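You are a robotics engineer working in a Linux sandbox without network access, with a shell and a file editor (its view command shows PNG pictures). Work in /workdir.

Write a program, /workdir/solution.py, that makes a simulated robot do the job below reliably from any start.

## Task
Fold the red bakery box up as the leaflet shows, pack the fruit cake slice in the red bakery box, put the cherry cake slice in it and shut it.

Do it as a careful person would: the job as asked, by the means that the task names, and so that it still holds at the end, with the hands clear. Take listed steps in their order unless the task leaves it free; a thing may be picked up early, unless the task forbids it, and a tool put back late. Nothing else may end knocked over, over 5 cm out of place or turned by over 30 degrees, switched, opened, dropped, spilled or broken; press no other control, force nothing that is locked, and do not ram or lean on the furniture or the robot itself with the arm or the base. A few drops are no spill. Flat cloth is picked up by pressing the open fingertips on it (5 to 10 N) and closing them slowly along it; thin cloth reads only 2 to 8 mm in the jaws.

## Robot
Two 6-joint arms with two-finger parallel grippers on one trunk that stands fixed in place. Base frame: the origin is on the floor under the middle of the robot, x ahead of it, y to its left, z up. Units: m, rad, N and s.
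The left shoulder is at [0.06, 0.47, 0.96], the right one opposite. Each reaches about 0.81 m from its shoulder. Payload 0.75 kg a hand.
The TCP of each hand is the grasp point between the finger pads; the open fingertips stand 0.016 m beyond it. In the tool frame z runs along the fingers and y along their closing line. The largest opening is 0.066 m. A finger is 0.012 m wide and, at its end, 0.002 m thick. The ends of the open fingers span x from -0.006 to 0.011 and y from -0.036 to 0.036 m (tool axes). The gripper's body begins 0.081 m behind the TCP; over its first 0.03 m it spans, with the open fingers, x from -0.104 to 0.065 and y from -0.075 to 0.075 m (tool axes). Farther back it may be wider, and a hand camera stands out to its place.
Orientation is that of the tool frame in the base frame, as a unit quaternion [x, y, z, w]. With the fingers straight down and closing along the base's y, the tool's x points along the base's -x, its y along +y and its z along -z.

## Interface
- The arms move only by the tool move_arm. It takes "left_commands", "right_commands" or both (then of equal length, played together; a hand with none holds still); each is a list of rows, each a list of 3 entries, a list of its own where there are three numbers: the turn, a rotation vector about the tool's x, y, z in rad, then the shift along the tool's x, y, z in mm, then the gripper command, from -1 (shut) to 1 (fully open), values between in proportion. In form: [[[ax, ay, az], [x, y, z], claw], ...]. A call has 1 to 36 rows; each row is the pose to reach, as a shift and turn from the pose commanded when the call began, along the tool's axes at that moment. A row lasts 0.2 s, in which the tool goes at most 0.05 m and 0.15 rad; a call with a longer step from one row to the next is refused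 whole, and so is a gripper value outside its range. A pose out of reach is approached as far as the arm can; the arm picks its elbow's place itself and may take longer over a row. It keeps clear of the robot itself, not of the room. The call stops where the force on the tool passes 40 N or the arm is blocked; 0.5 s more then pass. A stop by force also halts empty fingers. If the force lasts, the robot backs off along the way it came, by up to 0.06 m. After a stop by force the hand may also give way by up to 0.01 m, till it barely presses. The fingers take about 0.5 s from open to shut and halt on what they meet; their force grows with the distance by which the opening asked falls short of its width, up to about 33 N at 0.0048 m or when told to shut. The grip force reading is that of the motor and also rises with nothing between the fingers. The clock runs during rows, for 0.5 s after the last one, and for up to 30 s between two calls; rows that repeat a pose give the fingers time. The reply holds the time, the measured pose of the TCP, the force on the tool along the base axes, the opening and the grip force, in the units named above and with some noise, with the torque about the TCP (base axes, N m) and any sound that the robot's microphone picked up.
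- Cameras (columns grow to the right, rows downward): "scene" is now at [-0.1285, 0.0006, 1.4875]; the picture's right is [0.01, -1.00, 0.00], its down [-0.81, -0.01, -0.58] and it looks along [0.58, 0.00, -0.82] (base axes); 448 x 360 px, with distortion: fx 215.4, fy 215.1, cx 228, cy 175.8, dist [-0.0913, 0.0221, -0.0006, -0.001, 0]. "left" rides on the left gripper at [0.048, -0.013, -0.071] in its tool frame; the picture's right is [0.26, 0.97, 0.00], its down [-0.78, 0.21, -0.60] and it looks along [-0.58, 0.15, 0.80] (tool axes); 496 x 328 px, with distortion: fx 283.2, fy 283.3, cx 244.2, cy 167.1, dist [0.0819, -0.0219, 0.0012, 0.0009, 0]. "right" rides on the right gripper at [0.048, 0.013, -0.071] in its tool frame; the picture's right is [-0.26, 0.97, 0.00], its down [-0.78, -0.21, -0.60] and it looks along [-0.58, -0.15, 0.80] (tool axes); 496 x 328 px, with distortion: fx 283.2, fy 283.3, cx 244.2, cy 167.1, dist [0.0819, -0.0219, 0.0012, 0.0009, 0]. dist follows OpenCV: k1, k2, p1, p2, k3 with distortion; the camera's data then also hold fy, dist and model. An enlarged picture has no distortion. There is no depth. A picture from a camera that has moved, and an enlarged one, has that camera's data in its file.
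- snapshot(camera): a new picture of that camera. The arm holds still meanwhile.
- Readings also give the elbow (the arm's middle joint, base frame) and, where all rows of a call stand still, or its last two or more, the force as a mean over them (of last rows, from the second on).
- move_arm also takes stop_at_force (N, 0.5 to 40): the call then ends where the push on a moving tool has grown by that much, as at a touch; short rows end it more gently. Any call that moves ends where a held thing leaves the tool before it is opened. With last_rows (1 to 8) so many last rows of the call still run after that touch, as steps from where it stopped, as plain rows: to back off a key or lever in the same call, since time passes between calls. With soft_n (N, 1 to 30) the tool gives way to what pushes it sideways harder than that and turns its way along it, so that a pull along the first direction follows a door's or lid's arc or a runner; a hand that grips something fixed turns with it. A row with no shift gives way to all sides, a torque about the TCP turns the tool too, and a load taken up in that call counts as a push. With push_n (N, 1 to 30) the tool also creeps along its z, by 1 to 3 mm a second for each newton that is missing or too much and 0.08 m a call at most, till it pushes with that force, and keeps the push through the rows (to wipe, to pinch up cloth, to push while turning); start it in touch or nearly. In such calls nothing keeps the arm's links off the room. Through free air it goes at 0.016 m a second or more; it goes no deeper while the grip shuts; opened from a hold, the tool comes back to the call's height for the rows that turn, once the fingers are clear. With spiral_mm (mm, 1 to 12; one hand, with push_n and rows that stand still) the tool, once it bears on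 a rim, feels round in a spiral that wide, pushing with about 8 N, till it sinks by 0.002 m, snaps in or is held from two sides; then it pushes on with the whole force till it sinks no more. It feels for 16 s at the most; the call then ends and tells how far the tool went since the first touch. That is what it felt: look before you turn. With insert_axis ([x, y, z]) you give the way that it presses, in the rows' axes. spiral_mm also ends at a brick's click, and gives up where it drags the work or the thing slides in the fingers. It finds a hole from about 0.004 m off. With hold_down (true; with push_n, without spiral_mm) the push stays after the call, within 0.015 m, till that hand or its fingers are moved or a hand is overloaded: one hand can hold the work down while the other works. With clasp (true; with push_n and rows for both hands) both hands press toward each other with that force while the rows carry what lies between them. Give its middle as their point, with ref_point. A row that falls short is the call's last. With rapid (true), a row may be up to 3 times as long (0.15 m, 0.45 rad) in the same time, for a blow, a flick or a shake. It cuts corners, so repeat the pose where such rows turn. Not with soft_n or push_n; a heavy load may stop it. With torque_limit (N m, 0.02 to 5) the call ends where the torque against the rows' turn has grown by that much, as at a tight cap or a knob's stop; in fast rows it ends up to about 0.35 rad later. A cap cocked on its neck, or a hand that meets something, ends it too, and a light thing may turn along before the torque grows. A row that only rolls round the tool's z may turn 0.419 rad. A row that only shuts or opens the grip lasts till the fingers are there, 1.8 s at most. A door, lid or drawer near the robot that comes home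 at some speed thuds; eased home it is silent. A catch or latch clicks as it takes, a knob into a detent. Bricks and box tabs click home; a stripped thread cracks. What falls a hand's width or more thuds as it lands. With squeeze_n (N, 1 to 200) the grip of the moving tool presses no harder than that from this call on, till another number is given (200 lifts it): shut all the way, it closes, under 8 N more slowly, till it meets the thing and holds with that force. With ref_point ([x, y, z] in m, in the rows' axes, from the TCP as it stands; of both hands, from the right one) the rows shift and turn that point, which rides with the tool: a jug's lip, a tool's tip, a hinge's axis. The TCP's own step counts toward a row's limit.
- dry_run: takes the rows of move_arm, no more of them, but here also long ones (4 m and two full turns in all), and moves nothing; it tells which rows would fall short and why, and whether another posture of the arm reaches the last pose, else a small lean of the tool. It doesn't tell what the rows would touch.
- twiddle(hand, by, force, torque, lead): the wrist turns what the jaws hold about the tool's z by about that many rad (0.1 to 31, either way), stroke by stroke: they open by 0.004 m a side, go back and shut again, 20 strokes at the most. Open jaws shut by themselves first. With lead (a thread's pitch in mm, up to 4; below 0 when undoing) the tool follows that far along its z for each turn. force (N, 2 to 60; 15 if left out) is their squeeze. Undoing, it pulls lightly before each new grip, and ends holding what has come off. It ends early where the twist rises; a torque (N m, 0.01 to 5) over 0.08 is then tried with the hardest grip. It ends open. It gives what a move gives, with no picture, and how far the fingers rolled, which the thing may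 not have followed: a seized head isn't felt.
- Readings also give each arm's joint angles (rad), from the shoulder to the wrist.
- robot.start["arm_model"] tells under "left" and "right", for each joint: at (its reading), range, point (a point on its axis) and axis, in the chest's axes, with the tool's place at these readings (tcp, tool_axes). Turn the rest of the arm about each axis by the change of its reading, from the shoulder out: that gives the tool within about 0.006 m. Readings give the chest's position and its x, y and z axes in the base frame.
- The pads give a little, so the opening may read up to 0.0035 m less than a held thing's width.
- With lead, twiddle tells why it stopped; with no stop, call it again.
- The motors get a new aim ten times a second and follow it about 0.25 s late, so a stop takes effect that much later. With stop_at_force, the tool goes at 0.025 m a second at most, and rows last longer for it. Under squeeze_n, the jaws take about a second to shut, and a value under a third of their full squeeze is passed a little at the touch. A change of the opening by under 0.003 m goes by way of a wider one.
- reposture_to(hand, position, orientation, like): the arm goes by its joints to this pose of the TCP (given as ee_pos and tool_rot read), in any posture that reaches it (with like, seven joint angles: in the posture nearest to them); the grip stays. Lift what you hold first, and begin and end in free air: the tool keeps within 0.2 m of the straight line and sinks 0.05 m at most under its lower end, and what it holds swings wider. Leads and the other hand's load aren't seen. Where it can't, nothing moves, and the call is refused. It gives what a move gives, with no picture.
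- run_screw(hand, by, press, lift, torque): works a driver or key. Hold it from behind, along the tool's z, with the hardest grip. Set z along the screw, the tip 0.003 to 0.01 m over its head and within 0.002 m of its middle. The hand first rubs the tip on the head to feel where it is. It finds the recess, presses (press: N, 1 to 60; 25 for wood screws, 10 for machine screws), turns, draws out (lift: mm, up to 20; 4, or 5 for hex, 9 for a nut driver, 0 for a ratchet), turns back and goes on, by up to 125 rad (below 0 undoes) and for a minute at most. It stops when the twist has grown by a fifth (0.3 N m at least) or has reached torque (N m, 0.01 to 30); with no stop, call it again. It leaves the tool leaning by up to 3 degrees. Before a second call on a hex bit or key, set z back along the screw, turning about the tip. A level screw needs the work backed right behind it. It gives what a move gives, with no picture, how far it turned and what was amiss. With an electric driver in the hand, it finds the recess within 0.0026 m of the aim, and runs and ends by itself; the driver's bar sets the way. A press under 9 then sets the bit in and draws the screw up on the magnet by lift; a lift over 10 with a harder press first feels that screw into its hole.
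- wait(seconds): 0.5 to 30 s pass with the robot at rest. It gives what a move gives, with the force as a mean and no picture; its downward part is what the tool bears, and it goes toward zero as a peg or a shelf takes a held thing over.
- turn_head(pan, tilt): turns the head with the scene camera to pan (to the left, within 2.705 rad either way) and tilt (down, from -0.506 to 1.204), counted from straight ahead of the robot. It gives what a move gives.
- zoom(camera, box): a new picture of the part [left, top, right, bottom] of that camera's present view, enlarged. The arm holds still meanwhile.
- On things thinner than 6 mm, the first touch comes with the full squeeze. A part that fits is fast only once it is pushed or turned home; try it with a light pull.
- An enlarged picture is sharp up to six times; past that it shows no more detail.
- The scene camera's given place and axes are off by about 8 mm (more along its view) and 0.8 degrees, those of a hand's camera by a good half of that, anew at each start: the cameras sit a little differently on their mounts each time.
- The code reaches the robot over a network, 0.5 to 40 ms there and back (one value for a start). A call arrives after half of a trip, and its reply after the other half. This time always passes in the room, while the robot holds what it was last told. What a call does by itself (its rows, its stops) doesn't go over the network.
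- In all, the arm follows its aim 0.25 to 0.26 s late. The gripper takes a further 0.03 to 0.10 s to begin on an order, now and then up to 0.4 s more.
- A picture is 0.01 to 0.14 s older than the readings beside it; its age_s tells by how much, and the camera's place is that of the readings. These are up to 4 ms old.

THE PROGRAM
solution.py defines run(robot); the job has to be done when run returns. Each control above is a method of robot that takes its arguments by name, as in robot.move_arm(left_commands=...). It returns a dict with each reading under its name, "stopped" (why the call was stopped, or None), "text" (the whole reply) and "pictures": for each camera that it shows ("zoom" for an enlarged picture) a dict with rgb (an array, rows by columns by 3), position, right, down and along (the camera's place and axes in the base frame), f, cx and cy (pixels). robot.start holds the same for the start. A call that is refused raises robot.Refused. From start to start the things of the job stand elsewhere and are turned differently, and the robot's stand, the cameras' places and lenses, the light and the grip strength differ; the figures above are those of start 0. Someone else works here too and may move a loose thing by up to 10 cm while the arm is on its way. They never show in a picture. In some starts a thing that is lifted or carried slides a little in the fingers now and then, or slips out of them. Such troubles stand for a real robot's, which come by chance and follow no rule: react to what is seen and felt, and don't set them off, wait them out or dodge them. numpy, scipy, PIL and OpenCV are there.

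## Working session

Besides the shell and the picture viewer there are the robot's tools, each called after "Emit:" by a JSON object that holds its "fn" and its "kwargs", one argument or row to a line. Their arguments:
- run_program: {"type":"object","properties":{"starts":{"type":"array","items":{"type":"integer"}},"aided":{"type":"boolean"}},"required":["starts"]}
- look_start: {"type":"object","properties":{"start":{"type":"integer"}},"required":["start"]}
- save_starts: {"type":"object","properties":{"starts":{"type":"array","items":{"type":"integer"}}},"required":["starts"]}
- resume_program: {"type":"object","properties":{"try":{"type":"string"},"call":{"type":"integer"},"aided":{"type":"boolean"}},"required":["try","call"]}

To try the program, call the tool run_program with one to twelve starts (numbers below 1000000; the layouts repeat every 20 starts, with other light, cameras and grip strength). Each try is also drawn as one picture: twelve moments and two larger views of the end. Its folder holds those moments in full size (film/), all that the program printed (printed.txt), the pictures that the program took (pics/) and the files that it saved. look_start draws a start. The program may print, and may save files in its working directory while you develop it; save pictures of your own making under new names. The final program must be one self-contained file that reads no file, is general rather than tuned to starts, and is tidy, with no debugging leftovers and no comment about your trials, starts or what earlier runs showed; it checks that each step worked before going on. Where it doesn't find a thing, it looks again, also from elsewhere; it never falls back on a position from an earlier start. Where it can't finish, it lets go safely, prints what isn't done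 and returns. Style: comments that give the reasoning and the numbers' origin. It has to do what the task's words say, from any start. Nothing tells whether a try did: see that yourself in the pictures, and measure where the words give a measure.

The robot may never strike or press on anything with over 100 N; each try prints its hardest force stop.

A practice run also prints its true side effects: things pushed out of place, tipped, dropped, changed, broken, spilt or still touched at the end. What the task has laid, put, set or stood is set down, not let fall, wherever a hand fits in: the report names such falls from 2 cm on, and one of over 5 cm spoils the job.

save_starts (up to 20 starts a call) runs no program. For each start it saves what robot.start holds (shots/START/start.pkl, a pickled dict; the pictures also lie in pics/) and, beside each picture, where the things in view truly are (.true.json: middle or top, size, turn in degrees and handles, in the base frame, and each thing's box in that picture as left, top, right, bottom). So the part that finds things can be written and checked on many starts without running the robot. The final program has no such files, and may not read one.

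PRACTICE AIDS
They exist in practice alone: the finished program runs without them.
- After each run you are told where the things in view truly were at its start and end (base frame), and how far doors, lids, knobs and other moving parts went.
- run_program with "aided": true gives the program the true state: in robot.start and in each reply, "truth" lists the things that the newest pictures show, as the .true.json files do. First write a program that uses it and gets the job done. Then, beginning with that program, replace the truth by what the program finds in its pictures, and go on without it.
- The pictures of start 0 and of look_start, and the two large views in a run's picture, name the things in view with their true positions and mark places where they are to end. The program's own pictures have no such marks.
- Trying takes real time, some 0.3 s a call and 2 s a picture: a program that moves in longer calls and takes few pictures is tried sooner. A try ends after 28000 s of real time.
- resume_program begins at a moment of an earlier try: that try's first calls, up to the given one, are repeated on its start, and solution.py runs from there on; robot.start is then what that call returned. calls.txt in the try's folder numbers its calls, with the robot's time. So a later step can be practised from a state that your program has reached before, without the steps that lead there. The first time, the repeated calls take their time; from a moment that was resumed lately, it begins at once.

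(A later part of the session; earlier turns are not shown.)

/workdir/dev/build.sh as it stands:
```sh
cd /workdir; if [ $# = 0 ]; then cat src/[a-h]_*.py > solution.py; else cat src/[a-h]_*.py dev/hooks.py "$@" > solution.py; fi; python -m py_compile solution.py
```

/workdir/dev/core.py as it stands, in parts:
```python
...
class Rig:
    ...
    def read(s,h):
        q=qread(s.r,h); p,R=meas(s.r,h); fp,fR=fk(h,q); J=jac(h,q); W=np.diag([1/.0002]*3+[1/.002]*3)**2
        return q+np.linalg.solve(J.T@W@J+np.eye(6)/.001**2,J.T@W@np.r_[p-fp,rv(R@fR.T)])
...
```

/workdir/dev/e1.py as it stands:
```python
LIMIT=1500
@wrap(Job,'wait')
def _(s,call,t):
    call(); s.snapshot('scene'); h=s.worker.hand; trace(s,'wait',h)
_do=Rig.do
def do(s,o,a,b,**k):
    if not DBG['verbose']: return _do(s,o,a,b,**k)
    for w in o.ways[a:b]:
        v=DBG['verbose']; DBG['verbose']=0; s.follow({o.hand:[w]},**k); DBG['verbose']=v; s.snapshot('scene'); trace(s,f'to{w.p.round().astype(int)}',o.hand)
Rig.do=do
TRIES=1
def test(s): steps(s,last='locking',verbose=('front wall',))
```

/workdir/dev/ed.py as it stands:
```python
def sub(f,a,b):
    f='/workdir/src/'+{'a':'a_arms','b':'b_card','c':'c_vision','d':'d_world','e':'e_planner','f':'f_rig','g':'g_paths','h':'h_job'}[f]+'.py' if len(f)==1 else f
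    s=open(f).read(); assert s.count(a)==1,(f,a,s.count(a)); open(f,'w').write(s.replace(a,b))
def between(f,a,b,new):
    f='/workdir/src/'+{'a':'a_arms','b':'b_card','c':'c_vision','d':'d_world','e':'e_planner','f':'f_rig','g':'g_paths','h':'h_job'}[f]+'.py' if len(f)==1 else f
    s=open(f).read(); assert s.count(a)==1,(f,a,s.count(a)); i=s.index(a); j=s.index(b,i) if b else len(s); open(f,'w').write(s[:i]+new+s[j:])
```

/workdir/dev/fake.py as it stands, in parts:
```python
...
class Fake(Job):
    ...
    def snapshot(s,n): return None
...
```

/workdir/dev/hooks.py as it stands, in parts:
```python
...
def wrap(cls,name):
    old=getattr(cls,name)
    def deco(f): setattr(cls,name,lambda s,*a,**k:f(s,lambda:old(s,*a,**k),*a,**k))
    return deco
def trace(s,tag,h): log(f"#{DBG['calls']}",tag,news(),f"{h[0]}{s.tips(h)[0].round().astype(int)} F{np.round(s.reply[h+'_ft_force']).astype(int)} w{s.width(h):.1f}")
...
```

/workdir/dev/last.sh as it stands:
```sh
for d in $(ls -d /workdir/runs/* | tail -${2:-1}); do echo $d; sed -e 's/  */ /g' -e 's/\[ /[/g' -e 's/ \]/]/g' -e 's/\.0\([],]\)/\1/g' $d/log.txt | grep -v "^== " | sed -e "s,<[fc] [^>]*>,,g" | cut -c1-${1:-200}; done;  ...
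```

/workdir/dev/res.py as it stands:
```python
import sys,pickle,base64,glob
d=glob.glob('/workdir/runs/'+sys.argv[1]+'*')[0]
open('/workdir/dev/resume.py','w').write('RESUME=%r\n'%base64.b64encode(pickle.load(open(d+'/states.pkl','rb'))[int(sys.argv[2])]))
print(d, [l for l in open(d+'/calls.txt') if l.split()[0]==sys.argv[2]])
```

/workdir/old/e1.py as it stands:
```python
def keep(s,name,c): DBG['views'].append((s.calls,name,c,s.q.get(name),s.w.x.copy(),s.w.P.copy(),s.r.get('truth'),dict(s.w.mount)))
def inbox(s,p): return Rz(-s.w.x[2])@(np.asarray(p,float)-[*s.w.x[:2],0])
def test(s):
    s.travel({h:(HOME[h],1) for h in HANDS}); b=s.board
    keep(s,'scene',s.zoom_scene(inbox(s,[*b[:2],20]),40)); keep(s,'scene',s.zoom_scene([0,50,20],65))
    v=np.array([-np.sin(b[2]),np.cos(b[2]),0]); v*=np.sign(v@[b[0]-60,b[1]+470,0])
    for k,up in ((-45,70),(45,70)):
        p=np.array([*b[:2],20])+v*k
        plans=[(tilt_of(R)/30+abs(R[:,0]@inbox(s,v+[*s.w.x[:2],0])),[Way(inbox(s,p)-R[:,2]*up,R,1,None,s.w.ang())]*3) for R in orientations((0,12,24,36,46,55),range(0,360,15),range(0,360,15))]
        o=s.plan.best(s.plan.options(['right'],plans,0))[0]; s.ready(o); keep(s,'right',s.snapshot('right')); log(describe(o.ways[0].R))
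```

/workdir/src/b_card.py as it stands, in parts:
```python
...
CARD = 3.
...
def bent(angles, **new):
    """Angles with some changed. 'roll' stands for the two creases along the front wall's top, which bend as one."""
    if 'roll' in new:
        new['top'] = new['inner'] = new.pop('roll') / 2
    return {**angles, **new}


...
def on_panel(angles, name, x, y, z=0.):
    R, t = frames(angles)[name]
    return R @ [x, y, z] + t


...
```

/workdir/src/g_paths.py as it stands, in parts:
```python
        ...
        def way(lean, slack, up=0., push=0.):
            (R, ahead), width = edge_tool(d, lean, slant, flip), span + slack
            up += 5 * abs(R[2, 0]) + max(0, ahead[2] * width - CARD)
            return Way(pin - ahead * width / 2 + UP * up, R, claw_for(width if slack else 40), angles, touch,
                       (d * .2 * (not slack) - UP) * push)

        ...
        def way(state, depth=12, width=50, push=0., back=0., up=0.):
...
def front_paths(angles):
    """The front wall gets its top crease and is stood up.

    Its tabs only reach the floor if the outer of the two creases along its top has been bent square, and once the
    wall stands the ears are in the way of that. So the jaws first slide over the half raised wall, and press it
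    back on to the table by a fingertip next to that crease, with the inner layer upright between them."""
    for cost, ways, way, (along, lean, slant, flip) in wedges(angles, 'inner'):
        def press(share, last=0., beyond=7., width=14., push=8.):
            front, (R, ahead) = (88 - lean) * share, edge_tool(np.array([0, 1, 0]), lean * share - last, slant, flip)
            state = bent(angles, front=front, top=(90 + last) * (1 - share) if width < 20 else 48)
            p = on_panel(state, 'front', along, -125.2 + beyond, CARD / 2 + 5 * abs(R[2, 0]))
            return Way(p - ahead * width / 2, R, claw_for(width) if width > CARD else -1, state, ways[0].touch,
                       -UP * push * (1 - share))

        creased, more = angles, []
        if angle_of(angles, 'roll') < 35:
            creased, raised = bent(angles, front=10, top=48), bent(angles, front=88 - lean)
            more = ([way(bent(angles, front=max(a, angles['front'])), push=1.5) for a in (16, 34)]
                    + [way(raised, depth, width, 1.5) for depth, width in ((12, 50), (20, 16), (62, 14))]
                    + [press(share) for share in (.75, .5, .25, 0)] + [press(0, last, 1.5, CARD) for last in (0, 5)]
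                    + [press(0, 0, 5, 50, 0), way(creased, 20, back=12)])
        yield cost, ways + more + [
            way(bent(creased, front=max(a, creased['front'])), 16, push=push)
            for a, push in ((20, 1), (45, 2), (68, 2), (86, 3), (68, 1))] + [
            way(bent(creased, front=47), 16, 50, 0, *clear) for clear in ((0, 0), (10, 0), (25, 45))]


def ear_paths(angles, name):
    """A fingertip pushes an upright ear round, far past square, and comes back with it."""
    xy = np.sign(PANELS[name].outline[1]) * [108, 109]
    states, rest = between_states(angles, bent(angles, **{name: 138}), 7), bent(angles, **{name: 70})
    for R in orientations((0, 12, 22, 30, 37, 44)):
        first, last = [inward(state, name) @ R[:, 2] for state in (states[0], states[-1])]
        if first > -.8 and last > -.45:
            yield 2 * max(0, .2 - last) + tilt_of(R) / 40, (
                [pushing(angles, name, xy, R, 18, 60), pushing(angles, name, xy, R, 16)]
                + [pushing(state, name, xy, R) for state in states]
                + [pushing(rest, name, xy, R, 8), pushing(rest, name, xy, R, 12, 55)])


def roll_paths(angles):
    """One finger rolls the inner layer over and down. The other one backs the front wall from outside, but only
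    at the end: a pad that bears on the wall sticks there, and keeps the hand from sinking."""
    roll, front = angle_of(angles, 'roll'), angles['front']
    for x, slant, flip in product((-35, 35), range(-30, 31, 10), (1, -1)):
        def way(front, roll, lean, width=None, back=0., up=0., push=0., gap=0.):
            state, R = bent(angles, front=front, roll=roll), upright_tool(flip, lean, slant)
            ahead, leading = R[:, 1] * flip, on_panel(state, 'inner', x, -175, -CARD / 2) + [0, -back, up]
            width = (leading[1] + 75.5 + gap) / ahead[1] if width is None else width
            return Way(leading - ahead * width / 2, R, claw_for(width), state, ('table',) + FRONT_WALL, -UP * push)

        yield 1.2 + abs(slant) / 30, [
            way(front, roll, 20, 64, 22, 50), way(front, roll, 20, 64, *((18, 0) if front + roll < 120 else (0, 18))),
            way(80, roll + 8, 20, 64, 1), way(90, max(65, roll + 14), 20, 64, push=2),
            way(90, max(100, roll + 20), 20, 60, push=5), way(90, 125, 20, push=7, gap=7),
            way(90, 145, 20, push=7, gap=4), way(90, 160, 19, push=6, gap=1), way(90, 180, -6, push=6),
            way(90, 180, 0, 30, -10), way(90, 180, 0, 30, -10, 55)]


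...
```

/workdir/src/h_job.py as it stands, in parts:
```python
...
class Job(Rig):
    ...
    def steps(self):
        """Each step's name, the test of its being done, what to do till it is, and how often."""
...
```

Emit:
{"fn": "resume_program", "kwargs": {
  "try": "runs/087_start4",
  "call": 179,
  "aided": true
}}

```text
start 4: the program ran to its end; ended at 290 s after 95 calls; force stops 0; side effects: sb box is still touched; picture: runs/090_start4/film.png
truly, at the start (base frame, m): red bakery box middle [0.422, -0.005, 0.741], turned -5.0 degrees; fruit cake slice middle [0.386, -0.314, 0.76], turned -114.0 degrees; red bakery box inside top [0.422, -0.003, 0.743], turned -5.0 degrees; cherry cake slice middle [0.466, -0.356, 0.76], turned -121.0 degrees; serving board middle [0.426, -0.335, 0.745], turned -117.0 degrees; red bakery box left back ear middle [0.329, 0.103, 0.741], turned to 0.0 degrees (shut 90.0, open 0.0); red bakery box left side middle [0.32, 0.004, 0.741], turned to -0.0 degrees (shut 90.0, open 0.0); red bakery box inner wall middle [0.408, -0.161, 0.741], turned to 0.0 degrees (shut 90.0, open 0.0); red bakery box back wall middle [0.431, 0.094, 0.741], turned to -0.0 degrees (shut 90.0, open 0.0); red bakery box wall top middle [0.411, -0.133, 0.741], turned to -0.0 degrees (shut 90.0, open 0.0); red bakery box left lid wing middle [0.349, 0.2, 0.741], turned to 0.0 degrees (shut 90.0, open 0.0); red bakery box left front ear middle [0.312, -0.096, 0.741], turned to -0.0 degrees (shut 90.0, open 0.0); red bakery box front wall middle [0.413, -0.104, 0.741], turned to -0.0 degrees (shut 90.0, open 0.0); red bakery box lid middle [0.439, 0.189, 0.741], turned to 0.0 degrees (shut 90.0, open 0.0); red bakery box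 right front ear middle [0.515, -0.114, 0.741], turned to -0.0 degrees (shut 90.0, open 0.0); red bakery box right back ear middle [0.533, 0.085, 0.741], turned to 0.0 degrees (shut 90.0, open 0.0)
truly, at the end (base frame, m): red bakery box middle [0.38, 0.101, 0.741], turned 4.0 degrees; fruit cake slice middle [0.386, -0.314, 0.76], turned -114.0 degrees; red bakery box inside top [0.38, 0.103, 0.743], turned 4.0 degrees; cherry cake slice middle [0.466, -0.356, 0.76], turned -121.0 degrees; red bakery box back wall middle [0.373, 0.201, 0.742], turned to 0.3 degrees (shut 90.0, open 0.0); red bakery box right side middle [0.461, 0.107, 0.767], turned to 80.2 degrees (shut 90.0, open 0.0); red bakery box left side middle [0.3, 0.095, 0.767], turned to 80.9 degrees (shut 90.0, open 0.0); red bakery box right back ear middle [0.454, 0.206, 0.766], turned to -0.9 degrees (shut 90.0, open 0.0); red bakery box left back ear middle [0.292, 0.194, 0.767], turned to -0.1 degrees (shut 90.0, open 0.0); red bakery box inner wall middle [0.391, -0.036, 0.781], turned to 2.9 degrees (shut 90.0, open 0.0); red bakery box right front ear middle [0.438, 0.03, 0.772], turned to 81.4 degrees (shut 90.0, open 0.0); red bakery box left front ear middle [0.334, 0.02, 0.771], turned to 78.1 degrees (shut 90.0, open 0.0); red bakery box wall top middle [0.39, -0.024, 0.755], turned to 51.4 degrees (shut 90.0, open 0.0); red bakery box front wall middle [0.388, 0.002, 0.747], turned to 12.0 degrees (shut 90.0, open 0.0); red bakery box lid middle [0.365, 0.295, 0.742], turned to -0.3 degrees (shut 90.0, open 0.0); red bakery box right lid wing middle [0.456, 0.305, 0.742], turned to 0.1 degrees (shut 90.0, open 0.0)
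truly, parts that move: red bakery box left back ear turns from 90 (shut) to 0 (open) degrees: 0 at the start, -0.1 to 0 on the way, -0.1 at the end; red bakery box left side turns from 90 (shut) to 0 (open) degrees: -0 at the start, -0 to 82.4 on the way, 80.9 at the end; red bakery box inner wall turns from 90 (shut) to 0 (open) degrees: 0 at the start, 0 to 15.4 on the way, 2.9 at the end; red bakery box back wall turns from 90 (shut) to 0 (open) degrees: -0 at the start, -0 to 0.3 on the way, 0.3 at the end; red bakery box wall top turns from 90 (shut) to 0 (open) degrees: -0 at the start, -0.1 to 91.4 on the way, 51.4 at the end; red bakery box left lid wing turns from 90 (shut) to 0 (open) degrees: 0 at the start, 0 to 0.2 on the way, 0.2 at the end; red bakery box left front ear turns from 90 (shut) to 0 (open) degrees: -0 at the start, -0 to 78.2 on the way, 78.1 at the end; red bakery box front wall turns from 90 (shut) to 0 (open) degrees: -0 at the start, -0.1 to 41.6 on the way, 12 at the end
```

```bash
cd /workdir; sh dev/last.sh 150
```

```text
/workdir/runs/090_start4
#179 plan r0.5/g36/az90t40[0,-170,17] l0.0/g30/az0t0[0,0,3] 0s
#185 to[0 0 15] sideR=80 sideL=82 feR=82 feL=78 <r 378 101 z1 4 t0>   l[-1 1 12] F[2 -4 4] w0.0
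#186 to[0 0 3] l[-2 2 4] F[-2 -2 26] w0.0
#189 to[0 -170 29] r[-1 -172 26] F[-4 -5 5] w49.9
#192 to[0 -170 17] r[-1 -171 19] F[-6 -8 14] w50.0
#194 to[0 -154 17] r[5 -161 19] F[-10 -23 15] w50.6
#196 to[0 -153 24] r[4 -161 21] F[0 -8 -10] w51.1
#198 to[0 -149 41] top=8 inner=8 r[5 -158 37] F[-3 -12 -7] w51.1
#200 to[0 -143 56] front=4 top=19 inner=15 r[5 -149 57] F[-3 -9 -5] w51.0
#202 wait top=22 r[5 -147 59] F[-1 -8 -5] w50.9
#204 to[0 -168 56] front=-0 top=5 inner=1 r[-1 -168 56] F[12 10 -9] w49.9
#206 to[0 -168 86] r[0 -169 85] F[-4 -1 -8] w49.9
#209 t244 measured front 0(-0) top 3(5) inner 3(1) [376. 102. 5.] 
#209 plan r1.1/g12/az90t40[0,-170,17] l0.7/g24/az-150t12[0,30,4] 1s
#210 to[0 0 73] l[2 1 71] F[-1 3 -9] w0.0
#216 to[2 31 16] l[1 33 13] F[5 -2 5] w0.0
#217 to[0 30 4] l[-1 35 3] F[2 0 26] w0.0
#220 to[0 -170 29] r[0 -170 28] F[-11 -8 6] w49.9
#223 to[0 -170 17] r[1 -170 19] F[-14 -12 14] w49.7
#225 to[0 -154 17] r[3 -157 19] F[-10 -18 14] w50.1
#227 to[0 -149 42] front=9 top=12 inner=6 r[0 -147 42] F[4 3 -9] w50.2
#229 to[0 -133 72] front=24 top=15 inner=8 r[0 -133 70] F[-2 -3 -10] w50.6
#231 to[0 -116 90] front=39 r[0 -117 88] F[-2 -2 -10] w50.6
#233 to[0 -125 73] front=42 r[0 -124 70] F[3 1 4] w16.7
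#235 to[0 -101 38] top=8 inner=3 r[0 -103 34] F[-9 -13 5] w15.0
#237 to[0 -115 25] front=28 top=14 inner=8 r[-1 -115 20] F[-6 -7 3] w13.2
#239 to[0 -120 18] front=22 top=26 inner=13 r[-1 -120 17] F[-1 -3 6] w14.2
#241 to[0 -124 11] front=11 top=46 inner=15 r[-1 -123 10] F[-11 -14 8] w14.4
#243 to[0 -125 3] front=-0 top=68 r[-1 -124 4] F[-12 -17 11] w14.3
#245 to[0 -125 3] top=87 inner=4 r[0 -126 4] F[-15 -21 12] w2.5
#247 to[0 -125 3] top=91 r[0 -126 4] F[-13 -21 12] w2.4
#249 wait r[0 -126 4] F[-10 -18 10] w2.1
#251 to[0 -145 3] top=51 r[-1 -143 5] F[13 19 -5] w50.6
#253 to[0 -136 57] front=8 r[0 -136 55] F[13 11 -7] w50.3
#255 to[0 -118 72] front=16 top=55 r[-1 -117 72] F[-2 -2 -8] w50.6
#257 to[0 -89 94] front=31 top=70 r[-2 -88 90] F[-11 -14 3] w50.6
#259 to[0 -56 101] front=12 top=53 r[-3 -56 96] F[-13 -14 3] w50.1
#261 to[0 -30 97] r[-5 -30 91] F[-11 -15 3] w50.1
#263 wait r[-5 -29 91] F[-8 -11 3] w50.1
#265 to[0 -56 101] r[-2 -55 100] F[14 16 -5] w50.1
#267 to[0 -86 95] r[0 -86 94] F[13 13 -6] w50.1
#269 to[0 -96 95] r[-1 -96 94] F[13 14 -5] w50.1
#271 to[0 -111 140] r[-1 -111 138] F[12 12 -5] w50.1
#274 t290 measured front 12(12) top 28(51) inner 27(3) [378. 102. 5.] 
STUCK it did not take
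END 84 289.5 {'move_arm': (39, 47), 'zoom': (6, 2), 'snapshot': (47, 21), 'wait': (3, 9)} 
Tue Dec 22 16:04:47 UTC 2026
```

```bash
cd /workdir; cat > /tmp/e.py <<'EOF'
exec(open('/workdir/dev/ed.py').read())
between('g','''                    + [press(0, 0, 5, 50, 0), way''','def ear_paths(','''                    + [press(0, 0, 5, 50, 0), way(creased, 30, back=12)])
        # The push goes in far from the edge, where the fingertip can't slide off as the crease gives.
        yield cost, ways + more + [
            way(bent(angles, front=max(a, creased['front']), top=top), 30, push=push)
            for a, top, push in ((20, 58, 2), (42, 66, 3), (65, 66, 3), (86, 66, 3), (68, 58, 1))] + [
            way(bent(creased, front=47), 30, 50, 0, *clear) for clear in ((0, 0), (14, 0), (28, 55))]


''')
sub('g',"on_panel(state, 'inner', x, -175, -CARD / 2) + [0, -back, up]","on_panel(state, 'inner', x, -167, -CARD / 2) + [0, -back, up]")
sub('g',"way(front, roll, 20, 64, 22, 50), way(front, roll, 20, 64, *((18, 0) if front + roll < 120 else (0, 18))),","way(front, roll, 20, 64, 22, 58), way(front, roll, 20, 64, *((18, 0) if front + roll < 120 else (0, 18))),")
sub('g',"way(80, roll + 8, 20, 64, 1), way(90, max(65, roll + 14), 20, 64, push=2),","way(75, roll + 12, 20, 64, 1), way(90, max(75, roll + 18), 20, 64, push=2),")
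sub('g',"way(90, 180, 0, 30, -10), way(90, 180, 0, 30, -10, 55)]","way(90, 180, 0, 30, -10), way(90, 180, 0, 30, -10, 50)]")
sub('g',"            creased, raised = bent(angles, front=10, top=48), bent(angles, front=88 - lean)","            creased, raised = bent(angles, front=8, top=50, inner=3), bent(angles, front=88 - lean)")
sub('g',"way(bent(angles, front=max(a, creased['front']), top=top), 30, push=push)","way(bent(creased, front=max(a, creased['front']), top=top, inner=3), 30, push=push)")
EOF
python /tmp/e.py; python dev/res.py 090_start4 209; sed -i "s/^TRIES=1/TRIES=2/" dev/e1.py; cat >> dev/e1.py <<'EOF'
EOF
python dev/res.py 087_start4 179; sh dev/build.sh dev/resume.py dev/e1.py; python -c "import solution"
```

```text
/workdir/runs/090_start4 ['209 244.2 s zoom\n']
/workdir/runs/087_start4 ['179 225.8 s zoom\n']
```

Emit:
{"fn": "resume_program", "kwargs": {
  "try": "runs/087_start4",
  "call": 179,
  "aided": true
}}

```text
start 4: the program ran to its end; ended at 336 s after 138 calls; force stops 0; side effects: none; picture: runs/091_start4/film.png
truly, at the start (base frame, m): red bakery box middle [0.422, -0.005, 0.741], turned -5.0 degrees; fruit cake slice middle [0.386, -0.314, 0.76], turned -114.0 degrees; red bakery box inside top [0.422, -0.003, 0.743], turned -5.0 degrees; cherry cake slice middle [0.466, -0.356, 0.76], turned -121.0 degrees; serving board middle [0.426, -0.335, 0.745], turned -117.0 degrees; red bakery box left back ear middle [0.329, 0.103, 0.741], turned to 0.0 degrees (shut 90.0, open 0.0); red bakery box left side middle [0.32, 0.004, 0.741], turned to -0.0 degrees (shut 90.0, open 0.0); red bakery box inner wall middle [0.408, -0.161, 0.741], turned to 0.0 degrees (shut 90.0, open 0.0); red bakery box back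 wall middle [0.431, 0.094, 0.741], turned to -0.0 degrees (shut 90.0, open 0.0); red bakery box wall top middle [0.411, -0.133, 0.741], turned to -0.0 degrees (shut 90.0, open 0.0); red bakery box left lid wing middle [0.349, 0.2, 0.741], turned to 0.0 degrees (shut 90.0, open 0.0); red bakery box left front ear middle [0.312, -0.096, 0.741], turned to -0.0 degrees (shut 90.0, open 0.0); red bakery box front wall middle [0.413, -0.104, 0.741], turned to -0.0 degrees (shut 90.0, open 0.0); red bakery box lid middle [0.439, 0.189, 0.741], turned to 0.0 degrees (shut 90.0, open 0.0); red bakery box right front ear middle [0.515, -0.114, 0.741], turned to -0.0 degrees (shut 90.0, open 0.0); red bakery box right back ear middle [0.533, 0.085, 0.741], turned to 0.0 degrees (shut 90.0, open 0.0)
truly, at the end (base frame, m): red bakery box middle [0.379, 0.099, 0.741], turned 4.0 degrees; fruit cake slice middle [0.386, -0.314, 0.76], turned -114.0 degrees; red bakery box inside top [0.379, 0.101, 0.743], turned 4.0 degrees; cherry cake slice middle [0.466, -0.356, 0.76], turned -121.0 degrees; red bakery box right side middle [0.455, 0.104, 0.767], turned to 91.4 degrees (shut 90.0, open 0.0); red bakery box right back ear middle [0.449, 0.203, 0.767], turned to -0.8 degrees (shut 90.0, open 0.0); red bakery box right front ear middle [0.43, 0.032, 0.766], turned to 89.6 degrees (shut 90.0, open 0.0); red bakery box wall top middle [0.384, 0.029, 0.793], turned to 79.6 degrees (shut 90.0, open 0.0); red bakery box inner wall middle [0.383, 0.032, 0.769], turned to 99.4 degrees (shut 90.0, open 0.0); red bakery box front wall middle [0.384, 0.025, 0.767], turned to 89.5 degrees (shut 90.0, open 0.0); red bakery box back wall middle [0.373, 0.199, 0.742], turned to 0.1 degrees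 (shut 90.0, open 0.0); red bakery box left side middle [0.302, 0.094, 0.767], turned to 88.8 degrees (shut 90.0, open 0.0); red bakery box left back ear middle [0.296, 0.193, 0.767], turned to -0.1 degrees (shut 90.0, open 0.0); red bakery box right lid wing middle [0.458, 0.302, 0.742], turned to 0.1 degrees (shut 90.0, open 0.0); red bakery box lid middle [0.367, 0.293, 0.742], turned to -0.1 degrees (shut 90.0, open 0.0); red bakery box left lid wing middle [0.275, 0.29, 0.742], turned to 0.2 degrees (shut 90.0, open 0.0)
truly, parts that move: red bakery box left back ear turns from 90 (shut) to 0 (open) degrees: 0 at the start, -0.1 to 0 on the way, -0.1 at the end; red bakery box left side turns from 90 (shut) to 0 (open) degrees: -0 at the start, -0 to 90 on the way, 88.8 at the end; red bakery box inner wall turns from 90 (shut) to 0 (open) degrees: 0 at the start, 0 to 102.7 on the way, 99.4 at the end; red bakery box back wall turns from 90 (shut) to 0 (open) degrees: -0 at the start, -0 to 0.6 on the way, 0.1 at the end; red bakery box wall top turns from 90 (shut) to 0 (open) degrees: -0 at the start, -0.1 to 97.8 on the way, 79.6 at the end; red bakery box left lid wing turns from 90 (shut) to 0 (open) degrees: 0 at the start, 0 to 0.2 on the way, 0.2 at the end; red bakery box left front ear turns from 90 (shut) to 0 (open) degrees: -0 at the start, -0 to 107.5 on the way, 89.6 at the end; red bakery box front wall turns from 90 (shut) to 0 (open) degrees: -0 at the start, -0.1 to 90.5 on the way, 89.5 at the end
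```

```bash
cd /workdir; sh dev/last.sh 150 | tail -n +28
```

```text
#239 to[-16 -120 18] front=24 top=22 inner=14 r[-18 -119 17] F[-8 -8 6] w14.9
#241 to[-16 -124 11] front=11 top=46 r[-18 -122 10] F[-9 -12 8] w14.5
#243 to[-16 -125 3] front=-0 top=69 r[-18 -123 4] F[-10 -15 9] w14.6
#245 to[-16 -125 3] top=88 inner=4 r[-16 -126 4] F[-13 -19 11] w2.3
#247 to[-16 -125 3] top=92 r[-17 -127 4] F[-10 -18 10] w2.0
#249 wait r[-16 -126 4] F[-7 -15 11] w2.2
#251 to[-16 -145 3] top=52 r[-16 -143 5] F[13 18 -6] w50.0
#253 to[-16 -132 47] front=8 r[-15 -132 45] F[11 10 -8] w49.6
#255 to[-16 -109 60] front=20 top=63 r[-18 -107 61] F[-12 -12 4] w49.9
#257 to[-16 -85 77] front=40 top=73 r[-18 -86 73] F[-10 -14 3] w50.1
#259 to[-16 -60 84] sideL=79 feL=82 front=61 top=78 inner=6 r[-18 -61 79] F[-11 -16 5] w50.1
#261 to[-16 -36 81] feR=106 feL=107 front=84 top=74 r[-18 -37 79] F[-12 -16 6] w49.7
#263 wait r[-18 -36 79] F[-8 -13 4] w50.0
#265 to[-16 -59 86] feR=84 feL=84 front=67 top=63 r[-18 -59 85] F[12 13 -6] w50.0
#267 to[-16 -87 81] feR=82 feL=78 front=47 top=54 r[-17 -87 81] F[12 13 -6] w50.0
#269 to[-16 -101 81] r[-17 -101 80] F[12 13 -6] w50.0
#271 to[-16 -115 136] r[-17 -115 134] F[11 12 -5] w50.0
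#276 t292 measured front 45(45) top 32(52) inner 31(4) [378. 101. 5.] 
#276 plan r2.1/g22/az63t22[-35,-86,65] l0.4/g31/az0t0[76,25,27] 0s
#277 to[7 43 73] <r 382 98 z1 4 t0> l[8 44 69] F[-2 1 -8] w0.0
#283 to[76 25 27] l[74 25 25] F[4 -4 5] w35.8
#284 grip sideR=89 feR=86 front=44 <r 378 98 z1 4 t0> l[74 25 24] F[2 -2 7] w2.1
#285 to[76 25 27] l[74 25 24] F[0 -1 11] w2.0
#288 to[-35 -151 67] r[-36 -152 65] F[2 2 6] w65.8
#290 to[-35 -86 65] feR=89 feL=91 front=80 top=63 r[-35 -87 63] F[-9 -16 4] w66.0
#292 to[-35 -65 54] sideL=84 feL=107 front=90 top=73 r[-35 -67 51] F[-8 -16 5] w66.0
#294 to[-35 -62 42] sideL=90 feL=91 top=93 inner=11 r[-35 -63 38] F[-4 -9 6] w60.3
#295 to[-35 -60 29] top=98 inner=20 r[-37 -60 25] F[-7 -12 7] w65.4
#296 to[-35 -60 29] inner=30 r[-38 -59 25] F[-6 -8 7] w46.6
#297 to[-35 -63 21] inner=42 r[-38 -64 15] F[0 2 6] w49.8
#298 to[-35 -63 21] inner=52 r[-39 -64 14] F[-3 -2 7] w35.9
#299 to[-35 -65 18] r[-38 -64 13] F[-8 -13 5] w39.5
#300 to[-35 -65 18] inner=61 r[-38 -64 13] F[-7 -13 4] w25.5
#301 to[-35 -71 18] r[-38 -67 15] F[0 0 6] w29.0
#302 to[-35 -71 18] top=70 inner=102 r[-38 -69 15] F[-1 -4 9] w15.1
#303 to[-35 -71 18] top=78 r[-38 -69 15] F[-4 -6 -1] w17.6
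#304 to[-35 -71 18] r[-38 -69 15] F[-3 -8 0] w10.6
#305 grip r[-38 -69 15] F[-4 -8 0] w9.0
!! 306 heard: click, click
#306 to[-35 -71 18] sideR=92 r[-39 -69 16] F[-11 -28 6] w10.3
#307 to[-35 -71 18] r[-39 -69 14] F[13 28 -7] w8.8
#309 to[-35 -71 18] r[-37 -71 16] F[11 24 -6] w30.0
#311 to[-35 -71 68] r[-36 -71 67] F[-1 -2 -8] w30.0
#312 to[76 25 92] l[76 25 86] F[-3 2 -9] w36.0
#317 t336 measured front 88(90) [377. 100. 4.] 
END 213 336.2 {'move_arm': (66, 152), 'zoom': (11, 5), 'snapshot': (58, 32), 'wait': (3, 17)} 
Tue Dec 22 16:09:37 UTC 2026
```

```bash
cd /workdir; cp dev/e1.py dev/e_verbose.py; cat > dev/e1.py <<'EOF'
LIMIT=3300
TRIES=5
@wrap(Job,'wait')
def _(s,call,t):
    call(); s.snapshot('scene')
    if s.worker: trace(s,'wait',s.worker.hand)
def test(s): steps(s,verbose=('shutting',))
EOF
sh dev/build.sh dev/e1.py; python -c "import solution"
```

```text
(no output)
```

Emit:
{"fn": "run_program", "kwargs": {
  "starts": [0,4,7,10],
  "aided": true
}}

```text
start 0: the program ran to its end; ended at 626 s after 503 calls; force stops 0; side effects: none; picture: runs/092_start0/film.png
truly, at the start (base frame, m): red bakery box middle [0.351, 0.151, 0.741], turned 32.0 degrees; fruit cake slice middle [0.536, -0.107, 0.76], turned -56.0 degrees; red bakery box inside top [0.35, 0.153, 0.743], turned 32.0 degrees; cherry cake slice middle [0.613, -0.061, 0.76], turned -63.0 degrees; red bakery box back wall middle [0.298, 0.236, 0.741], turned to -0.0 degrees (shut 90.0, open 0.0); red bakery box left side middle [0.264, 0.097, 0.741], turned to -0.0 degrees (shut 90.0, open 0.0); red bakery box left back ear middle [0.212, 0.182, 0.741], turned to 0.0 degrees (shut 90.0, open 0.0); red bakery box front wall middle [0.404, 0.067, 0.741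], turned to -0.0 degrees (shut 90.0, open 0.0); red bakery box right side middle [0.438, 0.205, 0.741], turned to -0.0 degrees (shut 90.0, open 0.0); red bakery box right back ear middle [0.385, 0.29, 0.741], turned to 0.0 degrees (shut 90.0, open 0.0); red bakery box left front ear middle [0.317, 0.013, 0.741], turned to -0.0 degrees (shut 90.0, open 0.0); red bakery box wall top middle [0.419, 0.042, 0.741], turned to -0.0 degrees (shut 90.0, open 0.0); red bakery box lid middle [0.248, 0.316, 0.741], turned to 0.0 degrees (shut 90.0, open 0.0); red bakery box right front ear middle [0.49, 0.12, 0.741], turned to -0.0 degrees (shut 90.0, open 0.0); red bakery box inner wall middle [0.434, 0.018, 0.741], turned to 0.0 degrees (shut 90.0, open 0.0); red bakery box right lid wing middle [0.324, 0.367, 0.741], turned to 0.0 degrees (shut 90.0, open 0.0)
truly, at the end (base frame, m): red bakery box middle [0.346, -0.011, 0.741], turned -4.0 degrees; fruit cake slice middle [0.379, -0.007, 0.753], turned -93.0 degrees; red bakery box inside top [0.346, -0.009, 0.743], turned -4.0 degrees; cherry cake slice middle [0.317, -0.005, 0.753], turned -94.0 degrees; red bakery box lid flap middle [0.364, 0.243, 0.826], turned to 55.4 degrees (shut 90.0, open 0.0); red bakery box leaflet middle [0.633, 0.433, 0.873], turned -33.0 degrees; red bakery box right lid wing middle [0.427, 0.167, 0.797], turned to 99.8 degrees (shut 90.0, open 0.0); red bakery box left lid wing middle [0.29, 0.177, 0.797], turned to 98.8 degrees (shut 90.0, open 0.0); red bakery box lid middle [0.359, 0.177, 0.778], turned to 14.5 degrees (shut 90.0, open 0.0); red bakery box wall top middle [0.341, -0.081, 0.793], turned to 76.8 degrees (shut 90.0, open 0.0)
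truly, parts that move: red bakery box back wall turns from 90 (shut) to 0 (open) degrees: -0 at the start, -0.6 to 90.5 on the way, 9.4 at the end; red bakery box left side turns from 90 (shut) to 0 (open) degrees: -0 at the start, -0 to 135.5 on the way, 88.5 at the end; red bakery box left back ear turns from 90 (shut) to 0 (open) degrees: 0 at the start, -2.2 to 137.5 on the way, 79.6 at the end; red bakery box front wall turns from 90 (shut) to 0 (open) degrees: -0 at the start, -0.1 to 90.5 on the way, 89.6 at the end; red bakery box right side turns from 90 (shut) to 0 (open) degrees: -0 at the start, -0 to 139.4 on the way, 88.6 at the end; red bakery box right back ear turns from 90 (shut) to 0 (open) degrees: 0 at the start, -9.8 to 141.9 on the way, 81.9 at the end; red bakery box left front ear turns from 90 (shut) to 0 (open) degrees: -0 at the start, -2.2 to 136.9 on the way, 89.9 at the end; red bakery box wall top turns from 90 (shut) to 0 (open) degrees: -0 at the start, -0.1 to 98 on the way, 76.8 at the end
shutting the box: there is no place for the box at which the hands reach it
shutting the box: there is no place for the box at which the hands reach it
shutting the box: there is no place for the box at which the hands reach it
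shutting the box: there is no place for the box at which the hands reach it

start 4: the program ran to its end; ended at 569 s after 435 calls; force stops 0; side effects: none; picture: runs/092_start4/film.png
truly, at the start (base frame, m): red bakery box middle [0.422, -0.005, 0.741], turned -5.0 degrees; fruit cake slice middle [0.386, -0.314, 0.76], turned -114.0 degrees; red bakery box inside top [0.422, -0.003, 0.743], turned -5.0 degrees; cherry cake slice middle [0.466, -0.356, 0.76], turned -121.0 degrees; serving board middle [0.426, -0.335, 0.745], turned -117.0 degrees; red bakery box left back ear middle [0.329, 0.103, 0.741], turned to 0.0 degrees (shut 90.0, open 0.0); red bakery box left side middle [0.32, 0.004, 0.741], turned to -0.0 degrees (shut 90.0, open 0.0); red bakery box inner wall middle [0.408, -0.161, 0.741], turned to 0.0 degrees (shut 90.0, open 0.0); red bakery box back wall middle [0.431, 0.094, 0.741], turned to -0.0 degrees (shut 90.0, open 0.0); red bakery box wall top middle [0.411, -0.133, 0.741], turned to -0.0 degrees (shut 90.0, open 0.0); red bakery box left lid wing middle [0.349, 0.2, 0.741], turned to 0.0 degrees (shut 90.0, open 0.0); red bakery box left front ear middle [0.312, -0.096, 0.741], turned to -0.0 degrees (shut 90.0, open 0.0); red bakery box front wall middle [0.413, -0.104, 0.741], turned to -0.0 degrees (shut 90.0, open 0.0); red bakery box lid middle [0.439, 0.189, 0.741], turned to 0.0 degrees (shut 90.0, open 0.0); red bakery box right front ear middle [0.515, -0.114, 0.741], turned to -0.0 degrees (shut 90.0, open 0.0); red bakery box right back ear middle [0.533, 0.085, 0.741], turned to 0.0 degrees (shut 90.0, open 0.0)
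truly, at the end (base frame, m): red bakery box middle [0.381, 0.094, 0.741], turned 2.0 degrees; fruit cake slice middle [0.386, -0.314, 0.76], turned -114.0 degrees; red bakery box inside top [0.381, 0.095, 0.743], turned 2.0 degrees; cherry cake slice middle [0.466, -0.356, 0.76], turned -121.0 degrees; red bakery box lid flap middle [0.375, 0.324, 0.865], turned to 54.9 degrees (shut 90.0, open 0.0); red bakery box right lid wing middle [0.445, 0.263, 0.819], turned to 99.2 degrees (shut 90.0, open 0.0); red bakery box left lid wing middle [0.308, 0.259, 0.819], turned to 100.2 degrees (shut 90.0, open 0.0); red bakery box lid middle [0.376, 0.27, 0.802], turned to 15.8 degrees (shut 90.0, open 0.0); serving board middle [0.426, -0.335, 0.745], turned -117.0 degrees; red bakery box back wall middle [0.378, 0.191, 0.751], turned to 21.5 degrees (shut 90.0, open 0.0); red bakery box right back ear middle [0.428, 0.17, 0.768], turned to 81.2 degrees (shut 90.0, open 0.0); red bakery box left back ear middle [0.33, 0.168, 0.768], turned to 80.0 degrees (shut 90.0, open 0.0)
truly, parts that move: red bakery box left back ear turns from 90 (shut) to 0 (open) degrees: 0 at the start, -4.9 to 137.4 on the way, 80 at the end; red bakery box left side turns from 90 (shut) to 0 (open) degrees: -0 at the start, -0 to 137 on the way, 88.7 at the end; red bakery box inner wall turns from 90 (shut) to 0 (open) degrees: 0 at the start, -0.1 to 108.5 on the way, 98.9 at the end; red bakery box back wall turns from 90 (shut) to 0 (open) degrees: -0 at the start, -0.3 to 90.5 on the way, 21.5 at the end; red bakery box wall top turns from 90 (shut) to 0 (open) degrees: -0 at the start, -0.1 to 98.2 on the way, 80.2 at the end; red bakery box left lid wing turns from 90 (shut) to 0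 (open) degrees: 0 at the start, 0 to 172 on the way, 100.2 at the end; red bakery box left front ear turns from 90 (shut) to 0 (open) degrees: -0 at the start, -4.9 to 135.8 on the way, 89.7 at the end; red bakery box front wall turns from 90 (shut) to 0 (open) degrees: -0 at the start, -0.1 to 90.5 on the way, 89.5 at the end
packing the fruit cake slice: the cherry cake slice is not in view
packing the fruit cake slice: the cherry cake slice is not in view
packing the fruit cake slice: the cherry cake slice is not in view
packing the fruit cake slice: the cherry cake slice is not in view
packing the fruit cake slice: the cherry cake slice is not in view

start 7: the program ran to its end; ended at 664 s after 544 calls; force stops 0; side effects: none; picture: runs/092_start7/film.png
truly, at the start (base frame, m): red bakery box middle [0.406, 0.188, 0.741], turned 68.0 degrees; fruit cake slice middle [0.507, -0.116, 0.76], turned -47.0 degrees; red bakery box inside top [0.404, 0.189, 0.743], turned 68.0 degrees; cherry cake slice middle [0.576, -0.059, 0.76], turned -54.0 degrees; red bakery box right side middle [0.445, 0.283, 0.741], turned to -0.0 degrees (shut 90.0, open 0.0); red bakery box right back ear middle [0.353, 0.32, 0.741], turned to 0.0 degrees (shut 90.0, open 0.0); red bakery box back wall middle [0.313, 0.226, 0.741], turned to -0.0 degrees (shut 90.0, open 0.0); red bakery box right front ear middle [0.537, 0.245, 0.741], turned to -0.0 degrees (shut 90.0, open 0.0); red bakery box right lid wing middle [0.258, 0.348, 0.741], turned to 0.0 degrees (shut 90.0, open 0.0); red bakery box front wall middle [0.498, 0.15, 0.741], turned to -0.0 degrees (shut 90.0, open 0.0); red bakery box lid middle [0.226, 0.262, 0.741], turned to 0.0 degrees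 (shut 90.0, open 0.0); red bakery box wall top middle [0.525, 0.139, 0.741], turned to -0.0 degrees (shut 90.0, open 0.0); red bakery box left side middle [0.367, 0.094, 0.741], turned to -0.0 degrees (shut 90.0, open 0.0); red bakery box left back ear middle [0.275, 0.132, 0.741], turned to 0.0 degrees (shut 90.0, open 0.0); red bakery box leaflet middle [0.673, 0.345, 0.873], turned -50.0 degrees; red bakery box left front ear middle [0.459, 0.056, 0.741], turned to -0.0 degrees (shut 90.0, open 0.0)
truly, at the end (base frame, m): red bakery box middle [0.368, 0.029, 0.741], turned -1.0 degrees; fruit cake slice middle [0.395, 0.038, 0.753], turned 88.0 degrees; red bakery box inside top [0.368, 0.031, 0.743], turned -1.0 degrees; cherry cake slice middle [0.482, -0.128, 0.76], turned -55.0 degrees; red bakery box lid flap middle [0.371, 0.26, 0.864], turned to 55.8 degrees (shut 90.0, open 0.0); red bakery box right lid wing middle [0.441, 0.196, 0.819], turned to 92.7 degrees (shut 90.0, open 0.0); red bakery box left lid wing middle [0.301, 0.198, 0.819], turned to 99.7 degrees (shut 90.0, open 0.0); red bakery box lid middle [0.37, 0.206, 0.802], turned to 15.0 degrees (shut 90.0, open 0.0); red bakery box leaflet middle [0.673, 0.345, 0.873], turned -50.0 degrees; red bakery box back wall middle [0.369, 0.127, 0.751], turned to 21.8 degrees (shut 90.0, open 0.0); red bakery box left back ear middle [0.32, 0.105, 0.768], turned to 80.6 degrees (shut 90.0, open 0.0); red bakery box right back ear middle [0.417, 0.102, 0.767], turned to 84.3 degrees (shut 90.0, open 0.0)
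truly, parts that move: red bakery box right side turns from 90 (shut) to 0 (open) degrees: -0 at the start, -0 to 139.8 on the way, 89.2 at the end; red bakery box right back ear turns from 90 (shut) to 0 (open) degrees: 0 at the start, -10.6 to 145.2 on the way, 84.3 at the end; red bakery box back wall turns from 90 (shut) to 0 (open) degrees: -0 at the start, -0.1 to 90.5 on the way, 21.8 at the end; red bakery box right front ear turns from 90 (shut) to 0 (open) degrees: -0 at the start, -10.7 to 137.5 on the way, 89.6 at the end; red bakery box right lid wing turns from 90 (shut) to 0 (open) degrees: 0 at the start, 0 to 160.8 on the way, 92.7 at the end; red bakery box front wall turns from 90 (shut) to 0 (open) degrees: -0 at the start, -0.1 to 90.5 on the way, 89.5 at the end; red bakery box lid turns from 90 (shut) to 0 (open) degrees: 0 at the start, -0.7 to 36.6 on the way, 15 at the end; red bakery box wall top turns from 90 (shut) to 0 (open) degrees: -0 at the start, -0.1 to 98.1 on the way, 80.9 at the end
packing the cherry cake slice: the cherry cake slice is not in view
packing the cherry cake slice: the cherry cake slice is not in view
packing the cherry cake slice: the cherry cake slice is not in view
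packing the cherry cake slice: the cherry cake slice is not in view

start 10: the program ran to its end; ended at 677 s after 555 calls; force stops 1, the hardest at 40 N; side effects: none; picture: runs/092_start10/film.png
truly, at the start (base frame, m): red bakery box middle [0.508, -0.03, 0.741], turned 3.0 degrees; fruit cake slice middle [0.354, -0.32, 0.76], turned -90.0 degrees; red bakery box inside top [0.508, -0.028, 0.743], turned 3.0 degrees; cherry cake slice middle [0.444, -0.325, 0.76], turned -97.0 degrees; serving board middle [0.399, -0.323, 0.745], turned -93.0 degrees; carousel vane middle [0.452, 0.889, 0.762], turned -87.0 degrees; red bakery box inner wall middle [0.515, -0.187, 0.741], turned to 0.0 degrees (shut 90.0, open 0.0); vane rest middle [0.45, 0.94, 0.75], turned -90.0 degrees; red bakery box wall top middle [0.513, -0.158, 0.741], turned to -0.0 degrees (shut 90.0, open 0.0); red bakery box left front ear middle [0.41, -0.134, 0.741], turned to -0.0 degrees (shut 90.0, open 0.0); red bakery box lid flap middle [0.495, 0.254, 0.741], turned to 0.0 degrees (shut 90.0, open 0.0); red bakery box front wall middle [0.512, -0.129, 0.741], turned to -0.0 degrees (shut 90.0, open 0.0)
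truly, at the end (base frame, m): red bakery box middle [0.344, -0.021, 0.741], turned -4.0 degrees; fruit cake slice middle [0.377, -0.023, 0.753], turned 85.0 degrees; red bakery box inside top [0.344, -0.019, 0.743], turned -4.0 degrees; cherry cake slice middle [0.314, -0.014, 0.753], turned -95.0 degrees; red bakery box lid flap middle [0.364, 0.235, 0.822], turned to 55.2 degrees (shut 90.0, open 0.0); serving board middle [0.399, -0.323, 0.745], turned -93.0 degrees; red bakery box left lid wing middle [0.29, 0.168, 0.794], turned to 100.1 degrees (shut 90.0, open 0.0); red bakery box right lid wing middle [0.427, 0.158, 0.794], turned to 99.5 degrees (shut 90.0, open 0.0); red bakery box lid middle [0.359, 0.167, 0.775], turned to 13.9 degrees (shut 90.0, open 0.0); red bakery box wall top middle [0.339, -0.091, 0.793], turned to 79.0 degrees (shut 90.0, open 0.0); red bakery box right front ear middle [0.386, -0.095, 0.768], turned to 89.6 degrees (shut 90.0, open 0.0); red bakery box front wall middle [0.339, -0.095, 0.767], turned to 89.5 degrees (shut 90.0, open 0.0)
truly, parts that move: red bakery box inner wall turns from 90 (shut) to 0 (open) degrees: 0 at the start, 0 to 107.3 on the way, 100 at the end; red bakery box wall top turns from 90 (shut) to 0 (open) degrees: -0 at the start, -0.1 to 98.1 on the way, 79 at the end; red bakery box left front ear turns from 90 (shut) to 0 (open) degrees: -0 at the start, -11.6 to 136.3 on the way, 89.9 at the end; red bakery box lid flap turns from 90 (shut) to 0 (open) degrees: 0 at the start, -13.5 to 101.9 on the way, 55.2 at the end; red bakery box front wall turns from 90 (shut) to 0 (open) degrees: -0 at the start, -0 to 90.5 on the way, 89.5 at the end; red bakery box left lid wing turns from 90 (shut)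 to 0 (open) degrees: 0 at the start, 0 to 172 on the way, 100.1 at the end; red bakery box lid turns from 90 (shut) to 0 (open) degrees: 0 at the start, -0.1 to 37 on the way, 13.9 at the end; red bakery box back wall turns from 90 (shut) to 0 (open) degrees: -0 at the start, -0.2 to 88.8 on the way, 8.3 at the end
raising the front wall: stopped in row 5 (right hand): the force on the tool passed its li
shutting the box: there is no place for the box at which the hands reach it
shutting the box: there is no place for the box at which the hands reach it
shutting the box: there is no place for the box at which the hands reach it
shutting the box: there is no place for the box at which the hands reach it
```

```bash
cd /workdir; for d in $(ls -d runs/* | tail -4); do echo $d; grep -E "^==|STUCK|END|>>|Trace|Error" $d/log.txt | cut -c1-110 | sed 's/ real.*//' | tr '\n' ';'; echo; done
```

```text
runs/092_start0
== finding the box #12 t8;== raising sideR #55 t58;== raising sideL #116 t134;== folding front earR #143 t171;== folding front earL #160 t195;== raising the front wall #203 t252;== locking the front wall #251 t315;== folding back earR #267 t334;== folding back earL #277 t350;== raising the back wall #293 t377;== creasing the lid #308 t405;== folding wingR #328 t437;== folding wingL #350 t474;== folding the flap #362 t489;== packing the fruit cake slice #391 t528;== packing the cherry cake slice #423 t567;>> shutting the box: there is no place for the box at which the hands reach it;>> shutting the box: there is no place for the box at which the hands reach it;>> shutting the box: there is no place for the box at which the hands reach it;>> shutting the box: there is no place for the box at which the hands reach it;STUCK there is no place for the box at which the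 hands reach it;END 848 616.0 {'move_arm': (238, 558), 'snapshot': (112, 66), 'zoom': (132, 65), 'wait': (17, 89), 'reposture_;
runs/092_start10
== finding the box #12 t7;== raising sideL #87 t97;== raising sideR #148 t180;== folding front earR #174 t215;== folding front earL #191 t238;>> raising the front wall: stopped in row 5 (right hand): the force on the tool passed its limit at 40 N (the ;== raising the front wall #279 t333;== locking the front wall #310 t376;== folding back earR #326 t395;== folding back earL #336 t411;== raising the back wall #352 t438;== creasing the lid #367 t464;== folding wingR #387 t498;== folding wingL #409 t534;== folding the flap #421 t549;== packing the fruit cake slice #453 t590;== packing the cherry cake slice #475 t620;>> shutting the box: there is no place for the box at which the hands reach it;>> shutting the box: there is no place for the box at which the hands reach it;>> shutting the box: there is no place for the box at which the hands reach it;>> shutting the box: there is no place for the box at which the hands reach it;STUCK there is no place for the box at which the hands reach it;END 941 668.4 {'move_arm': (258, 628), 'snapshot': (127, 74), 'zoom': (148, 71), 'wait': (20, 97), 'reposture_;
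runs/092_start4
== finding the box #12 t9;== raising sideL #53 t62;== raising sideR #112 t142;== folding front earR #140 t181;== folding front earL #157 t204;== raising the front wall #196 t256;== locking the front wall #226 t297;== folding back earR #242 t318;== folding back earL #252 t335;== raising the back wall #268 t363;== creasing the lid #283 t391;== folding wingR #303 t423;== folding wingL #336 t475;== folding the flap #348 t491;>> packing the fruit cake slice: the cherry cake slice is not in view;>> packing the fruit cake slice: the cherry cake slice is not in view;>> packing the fruit cake slice: the cherry cake slice is not in view;>> packing the fruit cake slice: the cherry cake slice is not in view;>> packing the fruit cake slice: the cherry cake slice is not in view;STUCK the cherry cake slice is not in view;END 781 566.4 {'move_arm': (192, 490), 'snapshot': (109, 66), 'zoom': (117, 65), 'wait': (17, 94)} ;
runs/092_start7
== finding the box #12 t9;== raising sideR #108 t111;== raising sideL #179 t194;== folding front earR #208 t234;== folding front earL #225 t260;== raising the front wall #264 t312;== locking the front wall #293 t350;== folding back earR #309 t370;== folding back earL #319 t386;== raising the back wall #335 t414;== creasing the lid #350 t441;== folding wingR #386 t489;== folding wingL #419 t540;== folding the flap #431 t555;== packing the fruit cake slice #465 t595;>> packing the cherry cake slice: the cherry cake slice is not in view;>> packing the cherry cake slice: the cherry cake slice is not in view;>> packing the cherry cake slice: the cherry cake slice is not in view;>> packing the cherry cake slice: the cherry cake slice is not in view;STUCK the cherry cake slice is not in view;END 909 661.6 {'move_arm': (262, 598), 'snapshot': (128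, 73), 'zoom': (134, 69), 'wait': (20, 101)} ;
```

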